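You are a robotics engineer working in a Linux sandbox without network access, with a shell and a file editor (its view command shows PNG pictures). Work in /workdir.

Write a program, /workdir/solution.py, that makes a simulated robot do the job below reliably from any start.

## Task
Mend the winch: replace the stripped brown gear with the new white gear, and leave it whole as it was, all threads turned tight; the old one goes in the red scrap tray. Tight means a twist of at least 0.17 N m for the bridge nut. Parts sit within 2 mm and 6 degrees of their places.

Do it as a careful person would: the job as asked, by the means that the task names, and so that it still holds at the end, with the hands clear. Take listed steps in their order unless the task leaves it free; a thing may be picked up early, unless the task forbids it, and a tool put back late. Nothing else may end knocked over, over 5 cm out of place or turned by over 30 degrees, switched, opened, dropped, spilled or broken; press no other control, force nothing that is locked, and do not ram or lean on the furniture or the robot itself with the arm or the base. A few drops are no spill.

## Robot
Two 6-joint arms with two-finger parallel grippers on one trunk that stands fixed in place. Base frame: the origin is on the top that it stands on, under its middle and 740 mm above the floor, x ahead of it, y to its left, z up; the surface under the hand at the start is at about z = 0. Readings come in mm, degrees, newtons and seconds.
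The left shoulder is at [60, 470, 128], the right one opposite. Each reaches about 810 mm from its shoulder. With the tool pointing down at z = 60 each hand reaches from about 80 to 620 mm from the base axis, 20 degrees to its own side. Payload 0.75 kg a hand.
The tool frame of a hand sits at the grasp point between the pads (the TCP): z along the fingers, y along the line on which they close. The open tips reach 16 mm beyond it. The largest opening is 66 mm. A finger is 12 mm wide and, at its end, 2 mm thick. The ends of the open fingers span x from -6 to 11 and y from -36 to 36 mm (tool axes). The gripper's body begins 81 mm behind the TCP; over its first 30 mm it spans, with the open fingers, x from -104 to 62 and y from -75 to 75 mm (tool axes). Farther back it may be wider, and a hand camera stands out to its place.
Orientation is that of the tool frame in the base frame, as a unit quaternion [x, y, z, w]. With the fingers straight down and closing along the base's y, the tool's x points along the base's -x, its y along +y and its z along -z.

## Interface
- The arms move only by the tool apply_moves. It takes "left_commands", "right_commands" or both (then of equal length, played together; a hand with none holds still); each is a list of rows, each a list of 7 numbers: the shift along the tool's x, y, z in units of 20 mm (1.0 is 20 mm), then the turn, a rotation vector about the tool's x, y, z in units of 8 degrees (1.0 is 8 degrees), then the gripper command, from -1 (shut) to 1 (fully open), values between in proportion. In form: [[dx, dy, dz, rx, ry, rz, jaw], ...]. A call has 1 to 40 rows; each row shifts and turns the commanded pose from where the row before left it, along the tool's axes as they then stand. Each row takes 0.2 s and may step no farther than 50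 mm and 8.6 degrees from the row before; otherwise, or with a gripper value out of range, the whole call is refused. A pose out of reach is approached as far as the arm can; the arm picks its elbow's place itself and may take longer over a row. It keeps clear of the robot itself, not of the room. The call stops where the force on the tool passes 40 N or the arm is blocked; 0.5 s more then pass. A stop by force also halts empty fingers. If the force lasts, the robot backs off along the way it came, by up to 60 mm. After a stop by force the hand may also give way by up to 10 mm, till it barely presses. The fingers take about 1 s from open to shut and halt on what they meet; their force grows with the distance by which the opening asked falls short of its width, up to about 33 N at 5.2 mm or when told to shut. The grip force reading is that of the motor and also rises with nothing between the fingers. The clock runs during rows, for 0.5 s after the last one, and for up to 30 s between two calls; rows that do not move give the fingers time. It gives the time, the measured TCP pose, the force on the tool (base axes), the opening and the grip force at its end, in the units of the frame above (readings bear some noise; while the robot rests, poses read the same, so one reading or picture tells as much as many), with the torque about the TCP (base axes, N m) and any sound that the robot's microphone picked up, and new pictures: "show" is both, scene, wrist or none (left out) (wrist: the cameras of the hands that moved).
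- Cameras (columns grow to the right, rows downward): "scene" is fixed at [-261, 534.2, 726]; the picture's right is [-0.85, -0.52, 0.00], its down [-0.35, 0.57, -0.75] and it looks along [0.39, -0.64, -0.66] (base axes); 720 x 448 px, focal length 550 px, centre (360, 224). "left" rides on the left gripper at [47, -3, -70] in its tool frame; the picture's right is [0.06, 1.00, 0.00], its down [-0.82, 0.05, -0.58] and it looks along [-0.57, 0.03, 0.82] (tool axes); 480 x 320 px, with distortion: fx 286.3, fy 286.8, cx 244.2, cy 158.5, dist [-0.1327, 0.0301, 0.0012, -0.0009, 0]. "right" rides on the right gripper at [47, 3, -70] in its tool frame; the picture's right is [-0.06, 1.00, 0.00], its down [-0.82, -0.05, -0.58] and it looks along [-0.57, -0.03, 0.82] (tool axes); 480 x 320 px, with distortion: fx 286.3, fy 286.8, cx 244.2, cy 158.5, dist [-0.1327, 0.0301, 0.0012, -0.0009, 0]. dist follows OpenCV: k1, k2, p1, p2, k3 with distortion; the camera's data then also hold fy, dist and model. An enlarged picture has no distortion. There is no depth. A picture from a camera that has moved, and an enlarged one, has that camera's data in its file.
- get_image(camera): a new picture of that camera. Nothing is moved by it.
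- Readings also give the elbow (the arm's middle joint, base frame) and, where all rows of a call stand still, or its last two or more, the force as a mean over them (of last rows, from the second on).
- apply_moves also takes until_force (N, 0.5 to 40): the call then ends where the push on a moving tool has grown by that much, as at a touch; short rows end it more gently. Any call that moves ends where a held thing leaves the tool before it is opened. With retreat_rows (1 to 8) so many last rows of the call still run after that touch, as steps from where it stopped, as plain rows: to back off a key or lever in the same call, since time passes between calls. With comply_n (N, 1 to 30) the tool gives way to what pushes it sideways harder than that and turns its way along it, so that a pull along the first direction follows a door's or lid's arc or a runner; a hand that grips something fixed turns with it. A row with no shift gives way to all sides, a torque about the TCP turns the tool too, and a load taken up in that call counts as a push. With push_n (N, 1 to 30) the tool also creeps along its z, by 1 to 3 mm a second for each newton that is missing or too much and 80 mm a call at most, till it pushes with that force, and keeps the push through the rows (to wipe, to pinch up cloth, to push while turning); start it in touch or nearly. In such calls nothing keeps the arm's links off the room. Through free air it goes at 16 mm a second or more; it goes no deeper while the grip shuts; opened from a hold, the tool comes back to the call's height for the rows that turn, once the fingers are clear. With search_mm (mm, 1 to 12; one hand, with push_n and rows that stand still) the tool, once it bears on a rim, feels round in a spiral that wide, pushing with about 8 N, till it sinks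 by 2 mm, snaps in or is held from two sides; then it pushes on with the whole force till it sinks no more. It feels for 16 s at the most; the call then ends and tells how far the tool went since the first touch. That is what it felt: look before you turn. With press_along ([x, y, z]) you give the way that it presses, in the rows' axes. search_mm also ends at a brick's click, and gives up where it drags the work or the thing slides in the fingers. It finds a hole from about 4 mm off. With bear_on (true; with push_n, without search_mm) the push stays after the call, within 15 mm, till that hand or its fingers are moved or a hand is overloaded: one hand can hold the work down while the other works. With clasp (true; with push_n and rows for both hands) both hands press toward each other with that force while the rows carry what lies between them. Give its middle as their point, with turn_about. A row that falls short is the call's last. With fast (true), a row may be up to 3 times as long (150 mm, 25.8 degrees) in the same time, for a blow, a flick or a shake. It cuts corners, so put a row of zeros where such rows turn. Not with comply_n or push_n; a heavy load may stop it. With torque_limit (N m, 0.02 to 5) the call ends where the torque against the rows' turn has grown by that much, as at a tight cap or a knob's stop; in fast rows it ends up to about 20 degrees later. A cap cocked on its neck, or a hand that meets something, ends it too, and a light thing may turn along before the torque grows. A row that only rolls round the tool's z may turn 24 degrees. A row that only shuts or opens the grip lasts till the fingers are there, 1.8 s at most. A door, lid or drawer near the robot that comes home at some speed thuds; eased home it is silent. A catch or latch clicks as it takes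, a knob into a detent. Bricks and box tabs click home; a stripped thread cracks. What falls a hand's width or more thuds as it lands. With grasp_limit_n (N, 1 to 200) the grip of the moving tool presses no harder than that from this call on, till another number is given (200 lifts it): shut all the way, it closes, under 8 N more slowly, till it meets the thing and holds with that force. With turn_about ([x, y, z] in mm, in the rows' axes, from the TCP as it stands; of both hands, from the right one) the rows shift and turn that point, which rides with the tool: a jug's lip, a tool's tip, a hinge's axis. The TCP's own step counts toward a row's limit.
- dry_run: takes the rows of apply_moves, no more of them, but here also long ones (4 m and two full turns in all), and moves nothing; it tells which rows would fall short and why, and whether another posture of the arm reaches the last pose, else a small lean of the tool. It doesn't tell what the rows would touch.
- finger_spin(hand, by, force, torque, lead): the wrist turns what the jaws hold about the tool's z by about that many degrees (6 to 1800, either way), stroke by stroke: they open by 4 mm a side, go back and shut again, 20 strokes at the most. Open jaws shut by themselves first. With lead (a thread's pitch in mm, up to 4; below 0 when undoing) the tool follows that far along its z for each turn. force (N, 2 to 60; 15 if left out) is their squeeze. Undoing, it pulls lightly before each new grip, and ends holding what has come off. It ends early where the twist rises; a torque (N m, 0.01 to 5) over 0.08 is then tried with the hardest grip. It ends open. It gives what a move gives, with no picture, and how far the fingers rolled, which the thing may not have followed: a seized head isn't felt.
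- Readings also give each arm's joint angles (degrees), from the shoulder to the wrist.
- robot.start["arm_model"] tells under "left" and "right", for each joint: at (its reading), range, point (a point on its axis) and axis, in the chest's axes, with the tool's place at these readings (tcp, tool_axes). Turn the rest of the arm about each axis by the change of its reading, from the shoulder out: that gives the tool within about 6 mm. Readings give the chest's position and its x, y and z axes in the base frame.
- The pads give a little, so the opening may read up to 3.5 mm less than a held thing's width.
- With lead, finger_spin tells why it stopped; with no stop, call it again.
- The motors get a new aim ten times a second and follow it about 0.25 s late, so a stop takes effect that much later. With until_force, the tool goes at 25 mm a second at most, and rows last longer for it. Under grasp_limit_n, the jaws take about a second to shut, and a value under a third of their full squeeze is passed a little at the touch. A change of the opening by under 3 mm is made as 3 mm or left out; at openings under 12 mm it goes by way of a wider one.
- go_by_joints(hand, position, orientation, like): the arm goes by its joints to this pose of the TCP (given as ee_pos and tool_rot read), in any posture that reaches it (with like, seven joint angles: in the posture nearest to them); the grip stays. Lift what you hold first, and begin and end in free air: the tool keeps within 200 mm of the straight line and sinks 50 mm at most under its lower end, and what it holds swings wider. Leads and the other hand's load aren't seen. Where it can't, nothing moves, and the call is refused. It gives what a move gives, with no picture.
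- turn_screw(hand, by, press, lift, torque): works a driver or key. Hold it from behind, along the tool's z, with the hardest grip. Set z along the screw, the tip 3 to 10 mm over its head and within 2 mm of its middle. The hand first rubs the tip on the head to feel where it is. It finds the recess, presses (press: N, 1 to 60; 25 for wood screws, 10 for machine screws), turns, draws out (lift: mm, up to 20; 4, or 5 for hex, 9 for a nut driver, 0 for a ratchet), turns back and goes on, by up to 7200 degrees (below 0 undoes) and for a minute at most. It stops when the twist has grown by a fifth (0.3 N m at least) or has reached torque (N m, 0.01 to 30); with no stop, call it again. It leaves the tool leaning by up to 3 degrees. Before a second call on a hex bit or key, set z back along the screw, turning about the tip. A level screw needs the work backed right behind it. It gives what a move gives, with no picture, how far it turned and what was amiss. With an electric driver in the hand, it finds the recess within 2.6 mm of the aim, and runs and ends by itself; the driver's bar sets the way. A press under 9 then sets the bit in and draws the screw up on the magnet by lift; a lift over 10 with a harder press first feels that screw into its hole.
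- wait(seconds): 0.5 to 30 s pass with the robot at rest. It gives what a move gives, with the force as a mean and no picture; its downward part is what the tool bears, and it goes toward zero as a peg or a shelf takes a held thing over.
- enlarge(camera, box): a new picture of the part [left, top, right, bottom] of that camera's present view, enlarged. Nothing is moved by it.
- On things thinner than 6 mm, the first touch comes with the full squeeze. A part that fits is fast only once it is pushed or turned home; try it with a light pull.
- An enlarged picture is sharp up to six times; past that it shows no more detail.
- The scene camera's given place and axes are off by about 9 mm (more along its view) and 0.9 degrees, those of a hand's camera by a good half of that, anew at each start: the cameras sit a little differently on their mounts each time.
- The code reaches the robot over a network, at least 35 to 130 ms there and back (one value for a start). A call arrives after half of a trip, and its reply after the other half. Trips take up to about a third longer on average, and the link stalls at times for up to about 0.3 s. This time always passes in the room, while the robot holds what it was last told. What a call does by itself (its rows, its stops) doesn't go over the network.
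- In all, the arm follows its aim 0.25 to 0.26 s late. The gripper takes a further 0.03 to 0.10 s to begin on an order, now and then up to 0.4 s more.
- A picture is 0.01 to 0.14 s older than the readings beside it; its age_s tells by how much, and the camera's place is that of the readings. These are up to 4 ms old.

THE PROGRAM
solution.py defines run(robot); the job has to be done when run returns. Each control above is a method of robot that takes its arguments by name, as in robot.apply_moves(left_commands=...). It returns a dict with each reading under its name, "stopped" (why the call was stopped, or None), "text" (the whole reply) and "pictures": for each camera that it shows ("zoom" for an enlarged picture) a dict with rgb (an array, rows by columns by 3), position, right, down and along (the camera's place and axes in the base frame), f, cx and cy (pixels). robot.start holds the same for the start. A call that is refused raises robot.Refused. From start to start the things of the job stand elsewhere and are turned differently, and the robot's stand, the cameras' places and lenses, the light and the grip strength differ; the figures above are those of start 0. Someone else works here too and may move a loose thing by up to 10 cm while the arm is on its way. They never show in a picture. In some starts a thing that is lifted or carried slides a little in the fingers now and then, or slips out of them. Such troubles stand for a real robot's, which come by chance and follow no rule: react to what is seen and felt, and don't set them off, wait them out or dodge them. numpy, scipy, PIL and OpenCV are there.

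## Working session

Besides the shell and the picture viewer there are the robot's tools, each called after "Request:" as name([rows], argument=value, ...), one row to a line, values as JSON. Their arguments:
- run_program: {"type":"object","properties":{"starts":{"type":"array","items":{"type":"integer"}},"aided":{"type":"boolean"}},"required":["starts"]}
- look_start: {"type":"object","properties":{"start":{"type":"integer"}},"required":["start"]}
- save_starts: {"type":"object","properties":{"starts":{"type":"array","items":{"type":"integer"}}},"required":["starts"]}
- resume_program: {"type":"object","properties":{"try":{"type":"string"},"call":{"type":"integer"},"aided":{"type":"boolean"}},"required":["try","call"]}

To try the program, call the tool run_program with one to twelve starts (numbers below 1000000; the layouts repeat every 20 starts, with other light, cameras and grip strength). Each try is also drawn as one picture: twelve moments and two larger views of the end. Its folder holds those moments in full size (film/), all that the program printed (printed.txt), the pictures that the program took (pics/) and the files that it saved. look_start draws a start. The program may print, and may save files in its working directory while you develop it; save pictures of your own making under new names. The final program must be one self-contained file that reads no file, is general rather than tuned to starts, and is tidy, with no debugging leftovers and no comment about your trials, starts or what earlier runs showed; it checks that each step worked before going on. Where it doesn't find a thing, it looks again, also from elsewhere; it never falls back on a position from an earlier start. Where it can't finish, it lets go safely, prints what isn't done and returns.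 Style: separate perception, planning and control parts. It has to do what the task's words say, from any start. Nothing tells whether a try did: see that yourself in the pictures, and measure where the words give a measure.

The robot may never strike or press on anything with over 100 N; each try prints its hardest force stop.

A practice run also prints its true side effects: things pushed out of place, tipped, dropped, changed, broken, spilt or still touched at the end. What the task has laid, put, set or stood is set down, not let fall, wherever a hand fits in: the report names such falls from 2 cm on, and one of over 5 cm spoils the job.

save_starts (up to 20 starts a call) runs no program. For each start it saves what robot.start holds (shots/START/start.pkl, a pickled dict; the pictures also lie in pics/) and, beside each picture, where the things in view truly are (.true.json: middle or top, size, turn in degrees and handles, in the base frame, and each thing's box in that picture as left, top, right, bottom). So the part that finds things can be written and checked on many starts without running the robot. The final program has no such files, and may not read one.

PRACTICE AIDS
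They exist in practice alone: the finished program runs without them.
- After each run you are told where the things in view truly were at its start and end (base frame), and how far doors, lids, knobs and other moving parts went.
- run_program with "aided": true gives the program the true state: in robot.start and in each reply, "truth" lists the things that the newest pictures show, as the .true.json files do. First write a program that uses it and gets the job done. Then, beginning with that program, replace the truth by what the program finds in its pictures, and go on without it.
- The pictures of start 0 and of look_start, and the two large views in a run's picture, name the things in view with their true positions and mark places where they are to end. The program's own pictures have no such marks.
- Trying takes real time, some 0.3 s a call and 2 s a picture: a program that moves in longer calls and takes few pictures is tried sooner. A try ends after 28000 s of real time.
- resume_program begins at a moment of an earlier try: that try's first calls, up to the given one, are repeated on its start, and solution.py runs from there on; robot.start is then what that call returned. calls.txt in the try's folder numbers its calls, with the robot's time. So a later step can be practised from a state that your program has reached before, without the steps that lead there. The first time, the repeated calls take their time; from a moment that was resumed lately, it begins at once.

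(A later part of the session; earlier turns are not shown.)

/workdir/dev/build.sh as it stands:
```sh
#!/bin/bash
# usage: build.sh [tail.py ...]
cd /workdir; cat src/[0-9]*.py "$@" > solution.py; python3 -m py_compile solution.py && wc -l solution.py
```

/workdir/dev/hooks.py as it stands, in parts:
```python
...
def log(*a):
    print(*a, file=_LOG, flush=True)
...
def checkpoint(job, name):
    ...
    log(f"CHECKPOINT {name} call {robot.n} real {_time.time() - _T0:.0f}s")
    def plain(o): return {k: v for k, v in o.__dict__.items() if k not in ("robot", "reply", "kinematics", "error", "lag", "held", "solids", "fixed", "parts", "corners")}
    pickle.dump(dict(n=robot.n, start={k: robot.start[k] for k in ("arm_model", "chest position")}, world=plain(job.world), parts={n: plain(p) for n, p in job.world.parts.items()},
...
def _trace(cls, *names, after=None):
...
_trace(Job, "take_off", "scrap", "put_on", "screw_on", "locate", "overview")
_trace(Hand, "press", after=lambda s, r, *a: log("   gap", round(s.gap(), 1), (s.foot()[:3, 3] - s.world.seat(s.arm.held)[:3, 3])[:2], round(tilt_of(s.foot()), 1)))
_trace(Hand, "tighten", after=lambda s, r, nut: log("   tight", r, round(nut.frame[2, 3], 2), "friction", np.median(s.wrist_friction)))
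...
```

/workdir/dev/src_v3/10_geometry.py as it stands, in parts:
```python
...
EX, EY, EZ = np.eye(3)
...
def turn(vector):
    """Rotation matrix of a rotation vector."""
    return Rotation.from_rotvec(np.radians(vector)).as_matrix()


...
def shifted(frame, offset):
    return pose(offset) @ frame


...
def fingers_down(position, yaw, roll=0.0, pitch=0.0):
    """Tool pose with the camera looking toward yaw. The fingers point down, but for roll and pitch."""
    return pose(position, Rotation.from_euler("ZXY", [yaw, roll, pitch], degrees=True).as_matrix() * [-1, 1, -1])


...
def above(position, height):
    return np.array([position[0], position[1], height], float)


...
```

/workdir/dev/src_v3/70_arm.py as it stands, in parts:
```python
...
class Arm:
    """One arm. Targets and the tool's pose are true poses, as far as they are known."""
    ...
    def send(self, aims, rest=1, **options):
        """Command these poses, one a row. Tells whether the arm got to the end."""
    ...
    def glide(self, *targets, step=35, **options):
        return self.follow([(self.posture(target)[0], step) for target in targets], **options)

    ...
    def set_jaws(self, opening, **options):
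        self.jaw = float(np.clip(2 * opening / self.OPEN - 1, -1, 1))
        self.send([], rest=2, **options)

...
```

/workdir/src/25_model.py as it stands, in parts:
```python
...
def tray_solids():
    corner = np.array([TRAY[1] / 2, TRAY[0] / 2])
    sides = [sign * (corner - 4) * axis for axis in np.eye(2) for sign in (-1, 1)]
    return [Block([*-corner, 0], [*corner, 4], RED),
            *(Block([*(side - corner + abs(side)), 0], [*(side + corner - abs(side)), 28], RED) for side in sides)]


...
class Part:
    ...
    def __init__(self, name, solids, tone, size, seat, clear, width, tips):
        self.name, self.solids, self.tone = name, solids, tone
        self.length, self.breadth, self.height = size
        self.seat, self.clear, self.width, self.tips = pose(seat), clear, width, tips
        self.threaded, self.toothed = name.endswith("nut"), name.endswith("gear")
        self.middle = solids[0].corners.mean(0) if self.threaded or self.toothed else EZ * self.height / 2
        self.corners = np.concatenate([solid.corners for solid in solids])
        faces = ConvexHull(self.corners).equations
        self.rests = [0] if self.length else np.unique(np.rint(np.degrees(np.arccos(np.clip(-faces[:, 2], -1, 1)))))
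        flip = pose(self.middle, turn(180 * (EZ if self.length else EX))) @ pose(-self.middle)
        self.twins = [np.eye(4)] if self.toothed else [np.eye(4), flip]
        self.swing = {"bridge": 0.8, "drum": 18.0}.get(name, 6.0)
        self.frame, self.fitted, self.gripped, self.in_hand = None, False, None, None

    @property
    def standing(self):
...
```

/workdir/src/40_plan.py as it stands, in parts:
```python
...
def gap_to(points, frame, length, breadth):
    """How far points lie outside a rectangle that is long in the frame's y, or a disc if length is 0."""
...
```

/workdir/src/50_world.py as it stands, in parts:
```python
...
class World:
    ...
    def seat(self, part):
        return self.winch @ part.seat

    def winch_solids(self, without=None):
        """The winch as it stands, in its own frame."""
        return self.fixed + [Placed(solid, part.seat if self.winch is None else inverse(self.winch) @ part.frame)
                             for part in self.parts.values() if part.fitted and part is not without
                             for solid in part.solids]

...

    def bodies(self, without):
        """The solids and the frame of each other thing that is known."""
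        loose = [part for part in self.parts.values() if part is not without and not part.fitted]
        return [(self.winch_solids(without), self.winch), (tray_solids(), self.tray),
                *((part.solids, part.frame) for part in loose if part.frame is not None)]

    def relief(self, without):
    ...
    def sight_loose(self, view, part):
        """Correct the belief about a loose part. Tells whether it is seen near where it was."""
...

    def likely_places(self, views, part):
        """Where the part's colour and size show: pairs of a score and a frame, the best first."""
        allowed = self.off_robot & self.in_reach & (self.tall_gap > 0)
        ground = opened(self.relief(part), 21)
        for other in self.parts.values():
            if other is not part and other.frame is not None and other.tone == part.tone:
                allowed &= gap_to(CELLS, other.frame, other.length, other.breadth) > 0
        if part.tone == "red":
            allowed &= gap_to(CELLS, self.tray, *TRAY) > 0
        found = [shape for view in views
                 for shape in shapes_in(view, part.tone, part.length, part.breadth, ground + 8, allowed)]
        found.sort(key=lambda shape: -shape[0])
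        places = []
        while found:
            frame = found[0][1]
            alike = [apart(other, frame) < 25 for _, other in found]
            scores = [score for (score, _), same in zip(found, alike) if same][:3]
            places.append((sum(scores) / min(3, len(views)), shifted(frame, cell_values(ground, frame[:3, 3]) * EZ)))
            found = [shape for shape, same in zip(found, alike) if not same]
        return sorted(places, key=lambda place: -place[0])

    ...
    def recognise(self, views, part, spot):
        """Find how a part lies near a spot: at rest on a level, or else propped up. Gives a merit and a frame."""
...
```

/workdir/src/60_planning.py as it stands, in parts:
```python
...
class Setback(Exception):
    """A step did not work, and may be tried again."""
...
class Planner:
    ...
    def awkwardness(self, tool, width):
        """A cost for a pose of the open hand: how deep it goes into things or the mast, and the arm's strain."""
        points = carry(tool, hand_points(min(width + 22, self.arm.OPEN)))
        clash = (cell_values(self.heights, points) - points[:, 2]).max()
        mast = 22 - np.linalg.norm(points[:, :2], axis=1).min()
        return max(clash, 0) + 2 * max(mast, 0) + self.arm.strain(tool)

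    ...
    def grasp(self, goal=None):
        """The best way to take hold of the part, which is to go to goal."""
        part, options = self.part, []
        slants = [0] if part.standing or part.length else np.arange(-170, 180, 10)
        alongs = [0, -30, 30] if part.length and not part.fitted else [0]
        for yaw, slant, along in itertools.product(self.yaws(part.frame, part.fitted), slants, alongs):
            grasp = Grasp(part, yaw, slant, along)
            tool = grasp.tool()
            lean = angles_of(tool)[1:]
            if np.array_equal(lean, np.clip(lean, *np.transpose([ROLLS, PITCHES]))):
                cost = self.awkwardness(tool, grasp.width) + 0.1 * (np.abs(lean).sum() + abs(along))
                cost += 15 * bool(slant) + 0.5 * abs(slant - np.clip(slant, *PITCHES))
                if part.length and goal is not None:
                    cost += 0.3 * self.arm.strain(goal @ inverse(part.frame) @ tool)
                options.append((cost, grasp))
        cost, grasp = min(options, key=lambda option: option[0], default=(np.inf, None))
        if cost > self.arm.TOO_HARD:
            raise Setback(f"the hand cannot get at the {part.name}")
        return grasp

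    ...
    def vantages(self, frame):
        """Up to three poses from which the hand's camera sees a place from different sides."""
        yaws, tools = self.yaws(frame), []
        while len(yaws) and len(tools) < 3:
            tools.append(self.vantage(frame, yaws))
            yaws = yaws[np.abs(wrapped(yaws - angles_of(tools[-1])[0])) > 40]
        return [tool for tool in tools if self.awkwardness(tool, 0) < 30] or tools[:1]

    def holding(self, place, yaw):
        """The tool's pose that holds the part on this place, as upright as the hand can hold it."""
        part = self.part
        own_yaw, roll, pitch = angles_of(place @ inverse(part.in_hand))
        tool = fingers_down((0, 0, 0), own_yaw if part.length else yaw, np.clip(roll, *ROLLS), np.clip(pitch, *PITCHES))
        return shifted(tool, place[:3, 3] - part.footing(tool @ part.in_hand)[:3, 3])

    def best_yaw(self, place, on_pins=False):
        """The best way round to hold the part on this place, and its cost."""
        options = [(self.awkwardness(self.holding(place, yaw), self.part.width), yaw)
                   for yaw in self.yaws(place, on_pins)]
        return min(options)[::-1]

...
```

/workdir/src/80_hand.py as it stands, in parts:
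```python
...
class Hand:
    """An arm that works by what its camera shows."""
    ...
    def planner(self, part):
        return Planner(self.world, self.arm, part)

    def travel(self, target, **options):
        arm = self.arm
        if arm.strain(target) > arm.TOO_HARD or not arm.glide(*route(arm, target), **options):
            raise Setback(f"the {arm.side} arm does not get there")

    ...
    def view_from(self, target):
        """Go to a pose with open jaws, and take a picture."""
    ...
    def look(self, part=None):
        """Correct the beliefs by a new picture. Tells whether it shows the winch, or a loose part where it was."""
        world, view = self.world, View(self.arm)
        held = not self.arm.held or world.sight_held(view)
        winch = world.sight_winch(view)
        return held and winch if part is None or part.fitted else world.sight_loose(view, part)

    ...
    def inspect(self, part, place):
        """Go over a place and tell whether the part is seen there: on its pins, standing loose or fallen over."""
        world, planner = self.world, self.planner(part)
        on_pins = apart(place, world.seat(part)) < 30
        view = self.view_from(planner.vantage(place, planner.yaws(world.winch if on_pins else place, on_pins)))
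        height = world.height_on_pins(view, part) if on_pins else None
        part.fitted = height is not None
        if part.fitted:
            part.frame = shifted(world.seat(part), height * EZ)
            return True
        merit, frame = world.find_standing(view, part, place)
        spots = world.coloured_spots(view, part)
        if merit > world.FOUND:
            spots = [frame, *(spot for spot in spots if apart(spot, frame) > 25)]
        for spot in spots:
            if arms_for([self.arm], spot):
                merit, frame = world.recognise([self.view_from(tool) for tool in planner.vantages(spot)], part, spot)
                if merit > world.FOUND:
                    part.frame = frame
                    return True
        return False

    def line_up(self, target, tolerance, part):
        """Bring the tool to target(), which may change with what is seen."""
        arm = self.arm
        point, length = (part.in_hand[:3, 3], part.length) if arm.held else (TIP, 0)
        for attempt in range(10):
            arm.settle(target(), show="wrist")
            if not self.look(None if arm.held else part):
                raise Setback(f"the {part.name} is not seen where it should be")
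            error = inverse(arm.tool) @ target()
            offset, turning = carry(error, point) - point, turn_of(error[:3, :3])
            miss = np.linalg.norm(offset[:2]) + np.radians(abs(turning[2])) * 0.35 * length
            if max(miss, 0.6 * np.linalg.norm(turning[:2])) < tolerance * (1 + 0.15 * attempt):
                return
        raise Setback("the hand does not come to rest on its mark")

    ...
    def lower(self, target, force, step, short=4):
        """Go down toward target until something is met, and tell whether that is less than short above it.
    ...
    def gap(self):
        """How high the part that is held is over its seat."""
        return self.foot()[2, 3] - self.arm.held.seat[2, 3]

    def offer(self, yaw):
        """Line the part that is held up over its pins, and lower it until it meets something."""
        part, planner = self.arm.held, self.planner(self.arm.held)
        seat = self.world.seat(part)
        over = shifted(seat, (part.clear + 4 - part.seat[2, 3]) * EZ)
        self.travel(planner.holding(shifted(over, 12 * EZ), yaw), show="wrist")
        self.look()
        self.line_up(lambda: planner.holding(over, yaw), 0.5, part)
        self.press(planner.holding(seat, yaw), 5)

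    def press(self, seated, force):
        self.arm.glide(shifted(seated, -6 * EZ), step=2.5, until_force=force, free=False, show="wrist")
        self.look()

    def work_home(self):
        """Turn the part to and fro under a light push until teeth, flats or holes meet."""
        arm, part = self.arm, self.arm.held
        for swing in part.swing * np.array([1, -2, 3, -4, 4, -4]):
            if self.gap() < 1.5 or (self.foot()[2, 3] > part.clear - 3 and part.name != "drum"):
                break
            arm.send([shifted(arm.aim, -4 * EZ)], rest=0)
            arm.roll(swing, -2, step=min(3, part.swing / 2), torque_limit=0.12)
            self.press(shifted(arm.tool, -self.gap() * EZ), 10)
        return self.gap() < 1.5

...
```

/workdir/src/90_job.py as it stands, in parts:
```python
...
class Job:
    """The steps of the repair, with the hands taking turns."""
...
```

```bash
cd /workdir; python3 - <<'E'
def sub(f,a,b):
    s=open(f).read();assert s.count(a)==1,(f,a,s.count(a));open(f,'w').write(s.replace(a,b))
h='src/80_hand.py'
sub('src/60_planning.py','[0, -30, 30] if','[0, -30, 30, -60, 60] if')
sub('src/25_model.py','''self.frame, self.fitted, self.gripped, self.in_hand = None, False, None, None
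''','''self.frame, self.fitted, self.gripped, self.in_hand = None, False, None, None
        self.aims = itertools.cycle((0.3, 1.0, -0.4))
''')
sub(h,'''        """Line the part that is held up over its pins, and lower it until it meets something."""
''','''        """Line the part that is held up over its pins, and lower it until it meets something.

        The camera judges worst along its view, so each new try aims a little nearer or farther.
        """
''')
sub(h,'''        over = shifted(seat, (part.clear + 4 - part.seat[2, 3]) * EZ)
''','''        rise = part.clear - part.seat[2, 3]
        over = shifted(seat, (rise + 4) * EZ + next(part.aims) * turn(yaw * EZ) @ EX)
''')
sub(h,'''        self.press(planner.holding(seat, yaw), 5)

    def press(self, seated, force):
        self.arm.glide(shifted(seated, -6 * EZ), step=2.5, until_force=force, free=False, show="wrist")
        self.look()
''','''        self.lower(shifted(planner.holding(over, yaw), (-rise - 10) * EZ), 5, 2.5, short=rise + 7.5)
        self.look()
''')
sub(h,'''            self.press(shifted(arm.tool, -self.gap() * EZ), 10)
''','''            arm.glide(shifted(arm.tool, (-self.gap() - 6) * EZ), step=2.5, until_force=10, free=False)
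            self.look()
''')
sub(h,'''            miss = np.linalg.norm(offset[:2]) +''','''            if offset[2] > 5 and arm.force[2] > 12:
                raise Setback("the hand meets something")
            miss = np.linalg.norm(offset[:2]) +''')
sub(h,'''                merit, frame = world.recognise([self.view_from(tool) for tool in planner.vantages(spot)], part, spot)
                if merit > world.FOUND:
                    part.frame = frame
                    return True
''','''                views = [self.view_from(tool) for tool in planner.vantages(spot)]
                merit, frame = world.recognise(views, part, spot)
                if merit > world.FOUND:
                    part.frame = frame
                    world.sight_neighbours(views[0], part)
                    return True
''')
sub('src/50_world.py','''    def likely_places(''','''    def sight_neighbours(self, view, part):
        """Correct the beliefs about the loose parts near this one, as it may have pushed them."""
        for other in self.loose(part):
            if gap_to(other.frame[:3, 3], part.frame, part.length, part.breadth) < 60:
                self.sight_loose(view, other)

    def likely_places(''')
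sub('src/50_world.py','''    def bodies(self, without):
        """The solids and the frame of each other thing that is known."""
        loose = [part for part in self.parts.values() if part is not without and not part.fitted]
        return [(self.winch_solids(without), self.winch), (tray_solids(), self.tray),
                *((part.solids, part.frame) for part in loose if part.frame is not None)]
''','''    def loose(self, without):
        """The other parts that are known to lie about."""
        return [part for part in self.parts.values() if not (part is without or part.fitted or part.frame is None)]

    def bodies(self, without):
        """The solids and the frame of each other thing that is known."""
        return [(self.winch_solids(without), self.winch), (tray_solids(), self.tray),
                *((part.solids, part.frame) for part in self.loose(without))]
''')
k='dev/hooks.py'
sub(k,'''_trace(Hand, "press", after=lambda s, r, *a: log("   gap"''','''_trace(Hand, "offer", "work_home", after=lambda s, r, *a: log("   gap"''')
sub(k,'"parts", "corners")','"parts", "corners", "aims")')
E
grep -n "offer" dev/hooks.py | cut -c1-160; grep -hE "^  \[" runs/031_start12[4578]/log.txt | sed -E 's/.* F \[ *([^ ]+) +([^ ]+) +([^] ]+) *\].*/\3/' | sort -n | awk '{a[NR]=$1} END{print a[1],a[int(NR*.5)],a[int(NR*.9)],a[int(NR*.99)],a[NR]}'
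```

```text
84:_trace(Hand, "take_hold", "lift", "set_down", "unscrew", "offer", "slide_on", "start_nut", "tighten", "inspect", "back_off")
86:_trace(Hand, "offer", "work_home", after=lambda s, r, *a: log("   gap", round(s.gap(), 1), (s.foot()[:3, 3] - s.world.seat(s.arm.held)[:3, 3])[:2], round(til
-28. 1.7 4.5 7.6 10.3
```

```bash
cd /workdir; cat > dev/t_drop.py <<'E'


# ---------------------------------------------------------------- test: drop some parts once on purpose
_RNG = np.random.default_rng(); _DROPPED = set(); _CHANCE = dict(off=0.25, on=0.12); _TILTED = 0.6; _MOST = 3
def _maybe_drop(self, place, kind):
    arm = self.arm; part = arm.held
    if (part.name, kind) in _DROPPED or not part.square: return
    _DROPPED.add((part.name, kind))
    if _RNG.uniform() > _CHANCE[kind] or sum(k == "did" for _, k in _DROPPED) >= _MOST: return
    _DROPPED.add((part.name + kind, "did"))
    planner = self.planner(part); yaw = planner.best_yaw(place)[0]
    p = arm.tool[:3, 3] + _RNG.uniform(0.2, 1) * (place[:3, 3] - arm.tool[:3, 3])
    lean = (_RNG.uniform(-20, 20), _RNG.choice([-45, 35])) if not part.length and _RNG.uniform() < _TILTED else (0, _RNG.uniform(-5, 5))
    tool = fingers_down(above(p, 150), yaw, *lean)
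    if planner.awkwardness(tool, 0) > 20: tool = fingers_down(above(p, 150), yaw); lean = 0
    log("DROP", kind, part.name, p, np.array(lean))
    self.travel(tool)
    arm.set_jaws(66)
    arm.held_width = 99
    arm.send([], rest=6)
_set_down, _offer = Hand.set_down, Hand.offer
def _dropping_set_down(self, place):
    _maybe_drop(self, place, "off"); return _set_down(self, place)
def _dropping_offer(self, yaw):
    _maybe_drop(self, self.world.seat(self.arm.held), "on"); return _offer(self, yaw)
Hand.set_down, Hand.offer = _dropping_set_down, _dropping_offer
_send = Arm.send
def _quiet_send(self, *a, **k):
    try: return _send(self, *a, **k)
    except Setback:
        self.robot.wait(seconds=1); self.robot.get_image(camera="scene"); raise
Arm.send = _quiet_send
Job.TRIES = 6
E
cat > dev/dr.sh <<'E'
#!/bin/bash
# digest of what followed each drop
for r in runs/$1*; do echo "# $(basename $r)"; awk '/^DROP/{f=1;split($0,w," ");p=w[3]} /^CHECKPOINT [^s]|^CHECKPOINT s[cu]/{f=0} /SETBACK|^Traceback/{print;next} f&&/^DROP|fallen|   grasp|^== overview|TRUTH/' $r/log.txt | awk '/TRUTH/{t=$0;next} {if(t!="" && ($0 !~ /SETBACK .*slipped/)){print t};t="";print}' | grep -v "slipped out" | sed -E 's/ +/ /g; s/the //g' | uniq -c | sed -E 's/^ +1 //' | cut -c1-110 | head -${2:-24}; done
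E
dev/build.sh dev/hooks.py dev/t_drop.py
```

```text
2049 solution.py
```

Request:
run_program(starts=[136,137,138,139,140,141,142,143], aided=true)

```text
start 136: the program ran to its end; ended at 1335 s after 572 calls; force stops 0; side effects: none; picture: runs/032_start136/film.png
truly, at the start (base frame, mm): white gear middle [110.0, -223.0, 20.0], turned 72.0 degrees; green gear middle [135.0, -50.0, 56.0], turned -90.0 degrees; red gear middle [135.0, -90.0, 72.0], turned -90.0 degrees; bearing bridge middle [135.0, -50.0, 76.0], turned -90.0 degrees; winch drum middle [135.0, -90.0, 92.0], turned -90.0 degrees; bridge nut middle [135.0, 36.0, 87.0], turned -90.0 degrees; bridge nut middle [135.0, -136.0, 87.0], turned -90.0 degrees; stripped brown gear middle [135.0, -10.0, 51.0], turned -90.0 degrees; scrap tray top [169.0, 261.0, 4.0], turned -92.0 degrees; leaflet middle [436.0, -109.0, 133.0], turned -94.0 degrees; red scrap tray middle [169.0, 261.0, 14.0], turned -92.0 degrees
truly, at the end (base frame, mm): white gear middle [135.0, -10.0, 51.0], turned 92.0 degrees; green gear middle [135.0, -50.0, 56.0], turned -78.0 degrees; red gear middle [135.0, -90.0, 72.0], turned -93.0 degrees; bearing bridge middle [135.0, -51.0, 76.0], turned -90.0 degrees; winch drum middle [135.0, -90.0, 92.0], turned -90.0 degrees; bridge nut middle [135.0, 36.0, 88.0], turned -73.0 degrees; bridge nut middle [135.0, -136.0, 87.0], turned 112.0 degrees; stripped brown gear middle [170.0, 261.0, 24.0], turned -62.0 degrees; scrap tray top [169.0, 261.0, 4.0], turned -92.0 degrees; red scrap tray middle [169.0, 261.0, 14.0], turned -92.0 degrees; leaflet middle [436.0, -109.0, 133.0], turned -94.0 degrees
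Setback: the far nut slipped out of the fingers
Setback: the near nut slipped out of the fingers
Setback: the bridge slipped out of the fingers
Setback: the green gear slipped out of the fingers
The winch is mended.

start 137: the program ran to its end; ended at 1512 s after 631 calls; force stops 0; side effects: none; picture: runs/032_start137/film.png
truly, at the start (base frame, mm): white gear middle [266.0, -226.0, 20.0], turned -58.0 degrees; green gear middle [235.0, -50.0, 56.0], turned -90.0 degrees; red gear middle [235.0, -90.0, 72.0], turned -90.0 degrees; bearing bridge middle [235.0, -50.0, 76.0], turned -90.0 degrees; winch drum middle [235.0, -90.0, 92.0], turned -90.0 degrees; bridge nut middle [235.0, 36.0, 87.0], turned -90.0 degrees; bridge nut middle [235.0, -136.0, 87.0], turned -90.0 degrees; stripped brown gear middle [235.0, -10.0, 51.0], turned -90.0 degrees; scrap tray top [218.0, 261.0, 4.0], turned -76.0 degrees; leaflet middle [541.0, -100.0, 133.0], turned -95.0 degrees; red scrap tray middle [218.0, 261.0, 14.0], turned -76.0 degrees
truly, at the end (base frame, mm): white gear middle [235.0, -10.0, 51.0], turned -23.0 degrees; green gear middle [235.0, -50.0, 56.0], turned 75.0 degrees; red gear middle [235.0, -90.0, 72.0], turned -85.0 degrees; bearing bridge middle [235.0, -50.0, 76.0], turned -90.0 degrees; winch drum middle [156.0, -252.0, 11.0], turned -124.0 degrees; bridge nut middle [235.0, 36.0, 88.0], turned 136.0 degrees; bridge nut middle [217.0, -283.0, 8.0], turned -175.0 degrees; stripped brown gear middle [216.0, 264.0, 24.0], turned -53.0 degrees; scrap tray top [218.0, 261.0, 4.0], turned -76.0 degrees; red scrap tray middle [218.0, 261.0, 14.0], turned -76.0 degrees
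Setback: the drum slipped out of the fingers
Setback: the far nut slipped out of the fingers
Setback: the green gear slipped out of the fingers
Setback: the fingers do not close on the green gear
Setback: the far nut does not take its thread
Setback: the far nut does not take its thread
Setback: the far nut does not take its thread
Setback: the far nut does not take its thread
Setback: the far nut does not take its thread
Setback: the far nut does not take its thread
Stopped: the step with the far nut does not work
Not done: screw on the far nut, put on the drum

start 138: the program ran to its end; ended at 1200 s after 529 calls; force stops 0; side effects: none; picture: runs/032_start138/film.png
truly, at the start (base frame, mm): white gear middle [350.0, -294.0, 20.0], turned -92.0 degrees; green gear middle [235.0, -50.0, 56.0], turned -90.0 degrees; red gear middle [235.0, -90.0, 72.0], turned -90.0 degrees; bearing bridge middle [235.0, -50.0, 76.0], turned -90.0 degrees; winch drum middle [235.0, -90.0, 92.0], turned -90.0 degrees; bridge nut middle [235.0, 36.0, 87.0], turned -90.0 degrees; bridge nut middle [235.0, -136.0, 87.0], turned -90.0 degrees; stripped brown gear middle [235.0, -10.0, 51.0], turned -90.0 degrees; scrap tray top [246.0, 280.0, 4.0], turned -111.0 degrees; leaflet middle [519.0, -33.0, 133.0], turned -85.0 degrees; red scrap tray middle [246.0, 280.0, 14.0], turned -111.0 degrees
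truly, at the end (base frame, mm): white gear middle [235.0, -10.0, 51.0], turned -23.0 degrees; green gear middle [235.0, -50.0, 56.0], turned -85.0 degrees; red gear middle [235.0, -90.0, 72.0], turned -29.0 degrees; bearing bridge middle [235.0, -50.0, 76.0], turned -90.0 degrees; winch drum middle [235.0, -90.0, 92.0], turned -90.0 degrees; bridge nut middle [235.0, 36.0, 88.0], turned 130.0 degrees; bridge nut middle [235.0, -136.0, 88.0], turned 175.0 degrees; stripped brown gear middle [249.0, 281.0, 24.0], turned -45.0 degrees; scrap tray top [246.0, 280.0, 4.0], turned -111.0 degrees; red scrap tray middle [246.0, 280.0, 14.0], turned -111.0 degrees
Setback: the bridge slipped out of the fingers
Setback: the red gear slipped out of the fingers
Setback: the far nut slipped out of the fingers
The winch is mended.

start 139: the program ran to its end; ended at 1521 s after 643 calls; force stops 0; side effects: none; picture: runs/032_start139/film.png
truly, at the start (base frame, mm): white gear middle [371.0, -199.0, 20.0], turned 101.0 degrees; green gear middle [235.0, 0.0, 56.0], turned -90.0 degrees; red gear middle [235.0, -40.0, 72.0], turned -90.0 degrees; bearing bridge middle [235.0, 0.0, 76.0], turned -90.0 degrees; winch drum middle [235.0, -40.0, 92.0], turned -90.0 degrees; bridge nut middle [235.0, 86.0, 87.0], turned -90.0 degrees; bridge nut middle [235.0, -86.0, 87.0], turned -90.0 degrees; stripped brown gear middle [235.0, 40.0, 51.0], turned -90.0 degrees; scrap tray top [227.0, 298.0, 4.0], turned -99.0 degrees; leaflet middle [554.0, 16.0, 133.0], turned -89.0 degrees; red scrap tray middle [227.0, 298.0, 14.0], turned -99.0 degrees
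truly, at the end (base frame, mm): white gear middle [235.0, 40.0, 51.0], turned 154.0 degrees; green gear middle [235.0, 0.0, 56.0], turned -90.0 degrees; red gear middle [235.0, -40.0, 72.0], turned -89.0 degrees; bearing bridge middle [235.0, 0.0, 76.0], turned -90.0 degrees; winch drum middle [235.0, -40.0, 92.0], turned -86.0 degrees; bridge nut middle [235.0, 86.0, 88.0], turned 111.0 degrees; bridge nut middle [235.0, -86.0, 88.0], turned 115.0 degrees; stripped brown gear middle [228.0, 296.0, 24.0], turned -22.0 degrees; scrap tray top [227.0, 298.0, 4.0], turned -99.0 degrees; red scrap tray middle [227.0, 298.0, 14.0], turned -99.0 degrees
Setback: the far nut slipped out of the fingers
Setback: the bridge slipped out of the fingers
Setback: the brown gear slipped out of the fingers
Setback: the fingers meet something at the brown gear
Setback: the fingers meet something at the brown gear
Setback: the left arm does not get there
Setback: the white gear is not seen where it should be
Setback: the hand cannot get at the white gear
Setback: the drum is not seen where it should be
The winch is mended.

start 140: the program ran to its end; ended at 459 s after 164 calls; force stops 0; side effects: none; picture: runs/032_start140/film.png
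truly, at the start (base frame, mm): white gear middle [148.0, -236.0, 20.0], turned 168.0 degrees; green gear middle [135.0, -50.0, 56.0], turned -90.0 degrees; red gear middle [135.0, -90.0, 72.0], turned -90.0 degrees; bearing bridge middle [135.0, -50.0, 76.0], turned -90.0 degrees; winch drum middle [135.0, -90.0, 92.0], turned -90.0 degrees; bridge nut middle [135.0, 36.0, 87.0], turned -90.0 degrees; bridge nut middle [135.0, -136.0, 87.0], turned -90.0 degrees; stripped brown gear middle [135.0, -10.0, 51.0], turned -90.0 degrees; scrap tray top [186.0, 271.0, 4.0], turned -67.0 degrees; leaflet middle [425.0, -14.0, 133.0], turned -87.0 degrees; red scrap tray middle [186.0, 271.0, 14.0], turned -67.0 degrees
truly, at the end (base frame, mm): white gear middle [148.0, -236.0, 20.0], turned 168.0 degrees; green gear middle [135.0, -50.0, 56.0], turned -90.0 degrees; red gear middle [135.0, -90.0, 72.0], turned -90.0 degrees; bearing bridge middle [135.0, -50.0, 76.0], turned -90.0 degrees; winch drum middle [27.0, -218.0, 11.0], turned -97.0 degrees; bridge nut middle [135.0, 36.0, 87.0], turned -90.0 degrees; bridge nut middle [301.0, -201.0, 8.0], turned 156.0 degrees; stripped brown gear middle [135.0, -10.0, 51.0], turned -90.0 degrees; scrap tray top [186.0, 271.0, 4.0], turned -67.0 degrees; red scrap tray middle [186.0, 271.0, 14.0], turned -67.0 degrees
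Setback: the far nut slipped out of the fingers
Setback: the fingers meet something at the far nut
Setback: the fingers meet something at the far nut
Setback: the fingers meet something at the far nut
Setback: the fingers meet something at the far nut
Setback: the fingers meet something at the far nut
Stopped: the step with the far nut does not work
Not done: take off the far nut, take off the near nut, take off the bridge, take off the red gear, take off the green gear, scrap the brown gear, put on the white gear, put on the green gear, put on the red gear, put on the bridge, screw on the near nut, screw on the far nut, put on the drum

start 141: the program ran to its end; ended at 1219 s after 548 calls; force stops 0; side effects: none; picture: runs/032_start141/film.png
truly, at the start (base frame, mm): white gear middle [150.0, -312.0, 20.0], turned -54.0 degrees; green gear middle [185.0, -100.0, 56.0], turned -90.0 degrees; red gear middle [185.0, -140.0, 72.0], turned -90.0 degrees; bearing bridge middle [185.0, -100.0, 76.0], turned -90.0 degrees; winch drum middle [185.0, -140.0, 92.0], turned -90.0 degrees; bridge nut middle [185.0, -14.0, 87.0], turned -90.0 degrees; bridge nut middle [185.0, -186.0, 87.0], turned -90.0 degrees; stripped brown gear middle [185.0, -60.0, 51.0], turned -90.0 degrees; scrap tray top [360.0, 175.0, 4.0], turned -55.0 degrees; leaflet middle [453.0, -182.0, 133.0], turned -80.0 degrees; red scrap tray middle [360.0, 175.0, 14.0], turned -55.0 degrees
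truly, at the end (base frame, mm): white gear middle [185.0, -60.0, 51.0], turned -22.0 degrees; green gear middle [185.0, -100.0, 56.0], turned -90.0 degrees; red gear middle [185.0, -140.0, 72.0], turned -71.0 degrees; bearing bridge middle [185.0, -101.0, 76.0], turned -90.0 degrees; winch drum middle [186.0, -140.0, 92.0], turned -70.0 degrees; bridge nut middle [185.0, -14.0, 88.0], turned 18.0 degrees; bridge nut middle [185.0, -186.0, 88.0], turned -97.0 degrees; stripped brown gear middle [355.0, 172.0, 24.0], turned -76.0 degrees; scrap tray top [360.0, 175.0, 4.0], turned -55.0 degrees; leaflet middle [453.0, -182.0, 133.0], turned -80.0 degrees; red scrap tray middle [360.0, 175.0, 14.0], turned -55.0 degrees
Setback: the brown gear slipped out of the fingers
Setback: the red gear is not seen where it should be
Setback: the hand does not come to rest on its mark
The winch is mended.

start 142: the program ran to its end; ended at 867 s after 402 calls; force stops 0; side effects: none; picture: runs/032_start142/film.png
truly, at the start (base frame, mm): white gear middle [277.0, -171.0, 20.0], turned 58.0 degrees; green gear middle [185.0, 0.0, 56.0], turned -90.0 degrees; red gear middle [185.0, -40.0, 72.0], turned -90.0 degrees; bearing bridge middle [185.0, 0.0, 76.0], turned -90.0 degrees; winch drum middle [185.0, -40.0, 92.0], turned -90.0 degrees; bridge nut middle [185.0, 86.0, 87.0], turned -90.0 degrees; bridge nut middle [185.0, -86.0, 87.0], turned -90.0 degrees; stripped brown gear middle [185.0, 40.0, 51.0], turned -90.0 degrees; scrap tray top [175.0, 242.0, 4.0], turned -110.0 degrees; leaflet middle [482.0, -38.0, 133.0], turned -85.0 degrees; red scrap tray middle [175.0, 242.0, 14.0], turned -110.0 degrees
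truly, at the end (base frame, mm): 
Setback: the white gear does not go home
Setback: the bridge slipped out of the fingers
Setback: the near nut is not seen where it should be
Setback: the left arm does not get there
Setback: the left arm does not get there
Setback: the left arm does not get there
Setback: the left arm does not get there
Setback: the left arm does not get there
Stopped: the step with the near nut does not work
Not done: screw on the near nut, screw on the far nut, put on the drum
Setback: the left arm does not get there
Setback: the left arm does not get there
Setback: the left arm does not get there

start 143: the program ran to its end; ended at 1597 s after 679 calls; force stops 0; side effects: none; picture: runs/032_start143/film.png
truly, at the start (base frame, mm): white gear middle [265.0, -263.0, 20.0], turned 177.0 degrees; green gear middle [235.0, -50.0, 56.0], turned -90.0 degrees; red gear middle [235.0, -90.0, 72.0], turned -90.0 degrees; bearing bridge middle [235.0, -50.0, 76.0], turned -90.0 degrees; winch drum middle [235.0, -90.0, 92.0], turned -90.0 degrees; bridge nut middle [235.0, 36.0, 87.0], turned -90.0 degrees; bridge nut middle [235.0, -136.0, 87.0], turned -90.0 degrees; stripped brown gear middle [235.0, -10.0, 51.0], turned -90.0 degrees; scrap tray top [293.0, 222.0, 4.0], turned -90.0 degrees; leaflet middle [461.0, -85.0, 133.0], turned -83.0 degrees; red scrap tray middle [293.0, 222.0, 14.0], turned -90.0 degrees
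truly, at the end (base frame, mm): 
Setback: the far nut slipped out of the fingers
Setback: the bridge slipped out of the fingers
Setback: the bridge slipped out of the fingers
Setback: the far nut does not take its thread
Setback: the far nut does not take its thread
Setback: the far nut does not take its thread
Setback: the far nut does not take its thread
Setback: the far nut does not take its thread
Setback: the far nut does not take its thread
Stopped: the step with the far nut does not work
Not done: screw on the far nut, put on the drum
```

```bash
cd /workdir; ls; ls src dev; wc -l src/*; cat dev/build.sh; cat dev/dr.sh; cat dev/sb.sh
```

```text
__pycache__
dev
pics
runs
shots
solution.py
src
start0
dev:
base0.py
build.sh
bundle.py
cal1.py
cal2.py
cal3.py
col1.py
crop.py
dr.sh
fing0.py
fing1.py
fing2.py
fing3.py
fits.py
fol.py
fric1.py
fric2.py
geo1.py
geo2.py
geo3.py
hole1.py
hooks.py
iou.pkl
iou1.py
kin.pkl
kin1.py
lay.py
lib.py
merit1.py
merit2.py
mont.py
moves.py
near1.py
nut2.py
nut3.py
nutp.py
off.py
ov.py
plan1.py
plan2.py
rec1.py
sb.sh
set1.py
show.py
slid.py
src_v1
src_v2
src_v3
st.py
sv1.py
sv2.py
sv3.py
t_a.py
t_b.py
t_bias.py
t_cal.py
t_data.py
t_dis.py
t_drop.py
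t_fric.py
t_set.py
t_survey.py
twin1.py
twin2.py

src:
10_geometry.py
20_shapes.py
25_model.py
30_vision.py
40_plan.py
50_world.py
60_planning.py
70_arm.py
80_hand.py
90_job.py
   93 src/10_geometry.py
  123 src/20_shapes.py
  146 src/25_model.py
  214 src/30_vision.py
  163 src/40_plan.py
  223 src/50_world.py
  172 src/60_planning.py
  285 src/70_arm.py
  304 src/80_hand.py
  163 src/90_job.py
 1886 total
#!/bin/bash
# usage: build.sh [tail.py ...]
cd /workdir; cat src/[0-9]*.py "$@" > solution.py; python3 -m py_compile solution.py && wc -l solution.py
#!/bin/bash
# digest of what followed each drop
for r in runs/$1*; do echo "# $(basename $r)"; awk '/^DROP/{f=1;split($0,w," ");p=w[3]} /^CHECKPOINT [^s]|^CHECKPOINT s[cu]/{f=0} /SETBACK|^Traceback/{print;next} f&&/^DROP|fallen|   grasp|^== overview|TRUTH/' $r/log.txt | awk '/TRUTH/{t=$0;next} {if(t!="" && ($0 !~ /SETBACK .*slipped/)){print t};t="";print}' | grep -v "slipped out" | sed -E 's/ +/ /g; s/the //g' | uniq -c | sed -E 's/^ +1 //' | cut -c1-110 | head -${2:-24}; done
#!/bin/bash
# sb.sh RUN PATTERN [lines] [nth]: the log before a setback
f=$(ls -d runs/$1*)/log.txt; n=$(grep -n "SETBACK.*$2" $f | sed -n ${4:-1}p | cut -d: -f1)
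head -$n $f | grep -vE "^   places|TRUTH (leaf|red scrap)" | tail -${3:-25} | sed -E 's/ sd \[.*//; s/ +/ /g; s/stopped in row/STOP/; s/\(right hand\)|\(left hand\)//; s/the push on the tool.*//' | cut -c1-170
```

```bash
cd /workdir; cat src/90_job*
```

```text
# ============================================================================
# The job
# ============================================================================

class Job:
    """The steps of the repair, with the hands taking turns."""

    TRIES, LOOKOUTS = 12, (230, 310, 160)

    def __init__(self, robot):
        self.arms = [Arm(robot, side) for side in ("left", "right")]
        self.world = World([arm.kinematics.shoulder for arm in self.arms])
        self.hands = {arm: Hand(arm, self.world) for arm in self.arms}
        self.busy = None

    def use(self, arm):
        """The hand of this arm, with the other one out of its way."""
        if self.busy not in (None, arm):
            self.hands[self.busy].travel(lookout(self.busy))
        self.busy = arm
        return self.hands[arm]

    def hand_for(self, place, goal):
        """A hand that reaches place, and goal too if one does; or None."""
        arms = arms_for(self.arms, place, goal) or arms_for(self.arms, place)
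        return self.use(arms[0]) if arms else None

    def overview(self, ahead):
        """Views of the whole table from both hands."""
        views = []
        for arm in self.arms:
            hand, own = self.use(arm), []
            for aside in (400, 260, 120):
                own.append(hand.view_from(lookout(arm, aside, ahead)))
                if not arm.calibrated:
                    self.world.calibrate(arm)
            if arm.table_tone is None:
                arm.table_tone = table_tone([view.picture for view in own])
            views += own
        return views

    def survey(self):
        """Find the winch, the tray, the free table and the new gear."""
        world, views = self.world, []
        for arm in sorted(self.arms, key=lambda arm: abs(arm.tool[1, 3])):
            world.calibrate(arm)
            arm.glide(fingers_down(lookout(arm)[:3, 3], 0), lookout(arm))
        for ahead in self.LOOKOUTS:
            views += self.overview(ahead)
            if (world.winch is not None or world.find_winch(views)) and world.find_tray(views):
                world.map_table(views)
                return self.locate(world.parts["white gear"], views)
        raise Setback("the winch or the tray is not seen")

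    def locate(self, part, views=None):
        """Look for a part where it is believed to be, and then all over the table."""
        world, believed, seat = self.world, part.frame, self.world.seat(part)
        for ahead in self.LOOKOUTS:
            if believed is not None and self.inspect(part, believed):
                return
            for score, place in world.likely_places(views or self.overview(ahead), part)[:3]:
                if score > 0.2 and self.inspect(part, place):
                    return
            if believed is not None and self.inspect(part, seat):
                return
            views = None
        raise Setback(f"the {part.name} is not found")

    def inspect(self, part, place):
        hand = self.hand_for(place, self.world.seat(part))
        return hand is not None and hand.inspect(part, place)

    def locate_tray(self):
        if not any(self.world.find_tray(self.overview(ahead)) for ahead in self.LOOKOUTS):
            raise Setback("the tray is not seen")

    def park(self, arms, near):
        """Set the part that is held down in reach of these arms. A place where that fails is not tried again."""
        hand, part = self.hands[self.busy], self.busy.held
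        place = hand.planner(part).resting_place(arms, near)
        try:
            hand.set_down(place)
        except Setback:
            if self.busy.held:
                self.world.bare &= gap_to(CELLS, place, part.length, part.breadth) > 10
            raise

    def fetch(self, part, goal):
        """A hand that holds the part squarely and reaches goal. If need be, it is set down and taken anew."""
        for _ in range(4):
            hand = self.hand_for(part.frame, goal)
            if hand is None:
                raise Setback(f"the {part.name} is out of reach")
            hand.pick_up(part, goal)
            reaches = arms_for([hand.arm], goal)
            if reaches and part.square:
                return hand
            self.park(reaches or self.arms, goal)
        raise Setback(f"the {part.name} does not come to lie well in a hand")

    def take_off(self, part):
        seat = self.world.seat(part)
        self.park([self.fetch(part, seat).arm], seat)

    def scrap(self, part):
        self.locate_tray()
        self.fetch(part, self.world.tray).set_down(shifted(self.world.tray, 4 * EZ))
        self.locate_tray()
        if gap_to(part.frame[:3, 3], self.world.tray, *TRAY) > -15:
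            raise Setback(f"the {part.name} is not in the tray")

    def put_on(self, part):
        self.fetch(part, self.world.seat(part)).slide_on()

    def screw_on(self, nut):
        self.fetch(nut, self.world.seat(nut)).screw_on()

    def free_hand(self):
        """Rise, and set down what is still held."""
        self.hands[self.busy].back_off()
        if self.busy.held:
            self.park([self.busy], self.busy.tool)

    def attempt(self, step, part):
        """Do a step; after a setback, find the part anew and do the step again."""
        for count in range(self.TRIES):
            try:
                if count:
                    self.free_hand()
                    self.locate(part)
                return step(part)
            except Setback as setback:
                print(f"Setback: {setback}")
        raise Setback(f"the step with the {part.name} does not work")

    def withdraw(self):
        """Take the hand away, empty."""
        for _ in range(3 * (self.busy is not None)):
            try:
                self.free_hand()
                return self.hands[self.busy].travel(lookout(self.busy))
            except Setback as setback:
                print(f"Setback: {setback}")


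def run(robot):
    job = Job(robot)
    steps = [*((job.take_off, name) for name in ("drum", "far nut", "near nut", "bridge", "red gear", "green gear")),
             (job.scrap, "brown gear"),
             *((job.put_on, name) for name in ("white gear", "green gear", "red gear", "bridge")),
             (job.screw_on, "near nut"), (job.screw_on, "far nut"), (job.put_on, "drum")]
    try:
        job.survey()
        while steps:
            job.attempt(steps[0][0], job.world.parts[steps[0][1]])
            steps.pop(0)
        print("The winch is mended.")
    except (Setback, robot.Refused) as reason:
        print(f"Stopped: {reason}")
        print("Not done:", ", ".join(f"{step.__name__.replace('_', ' ')} the {name}" for step, name in steps))
    job.withdraw()
```

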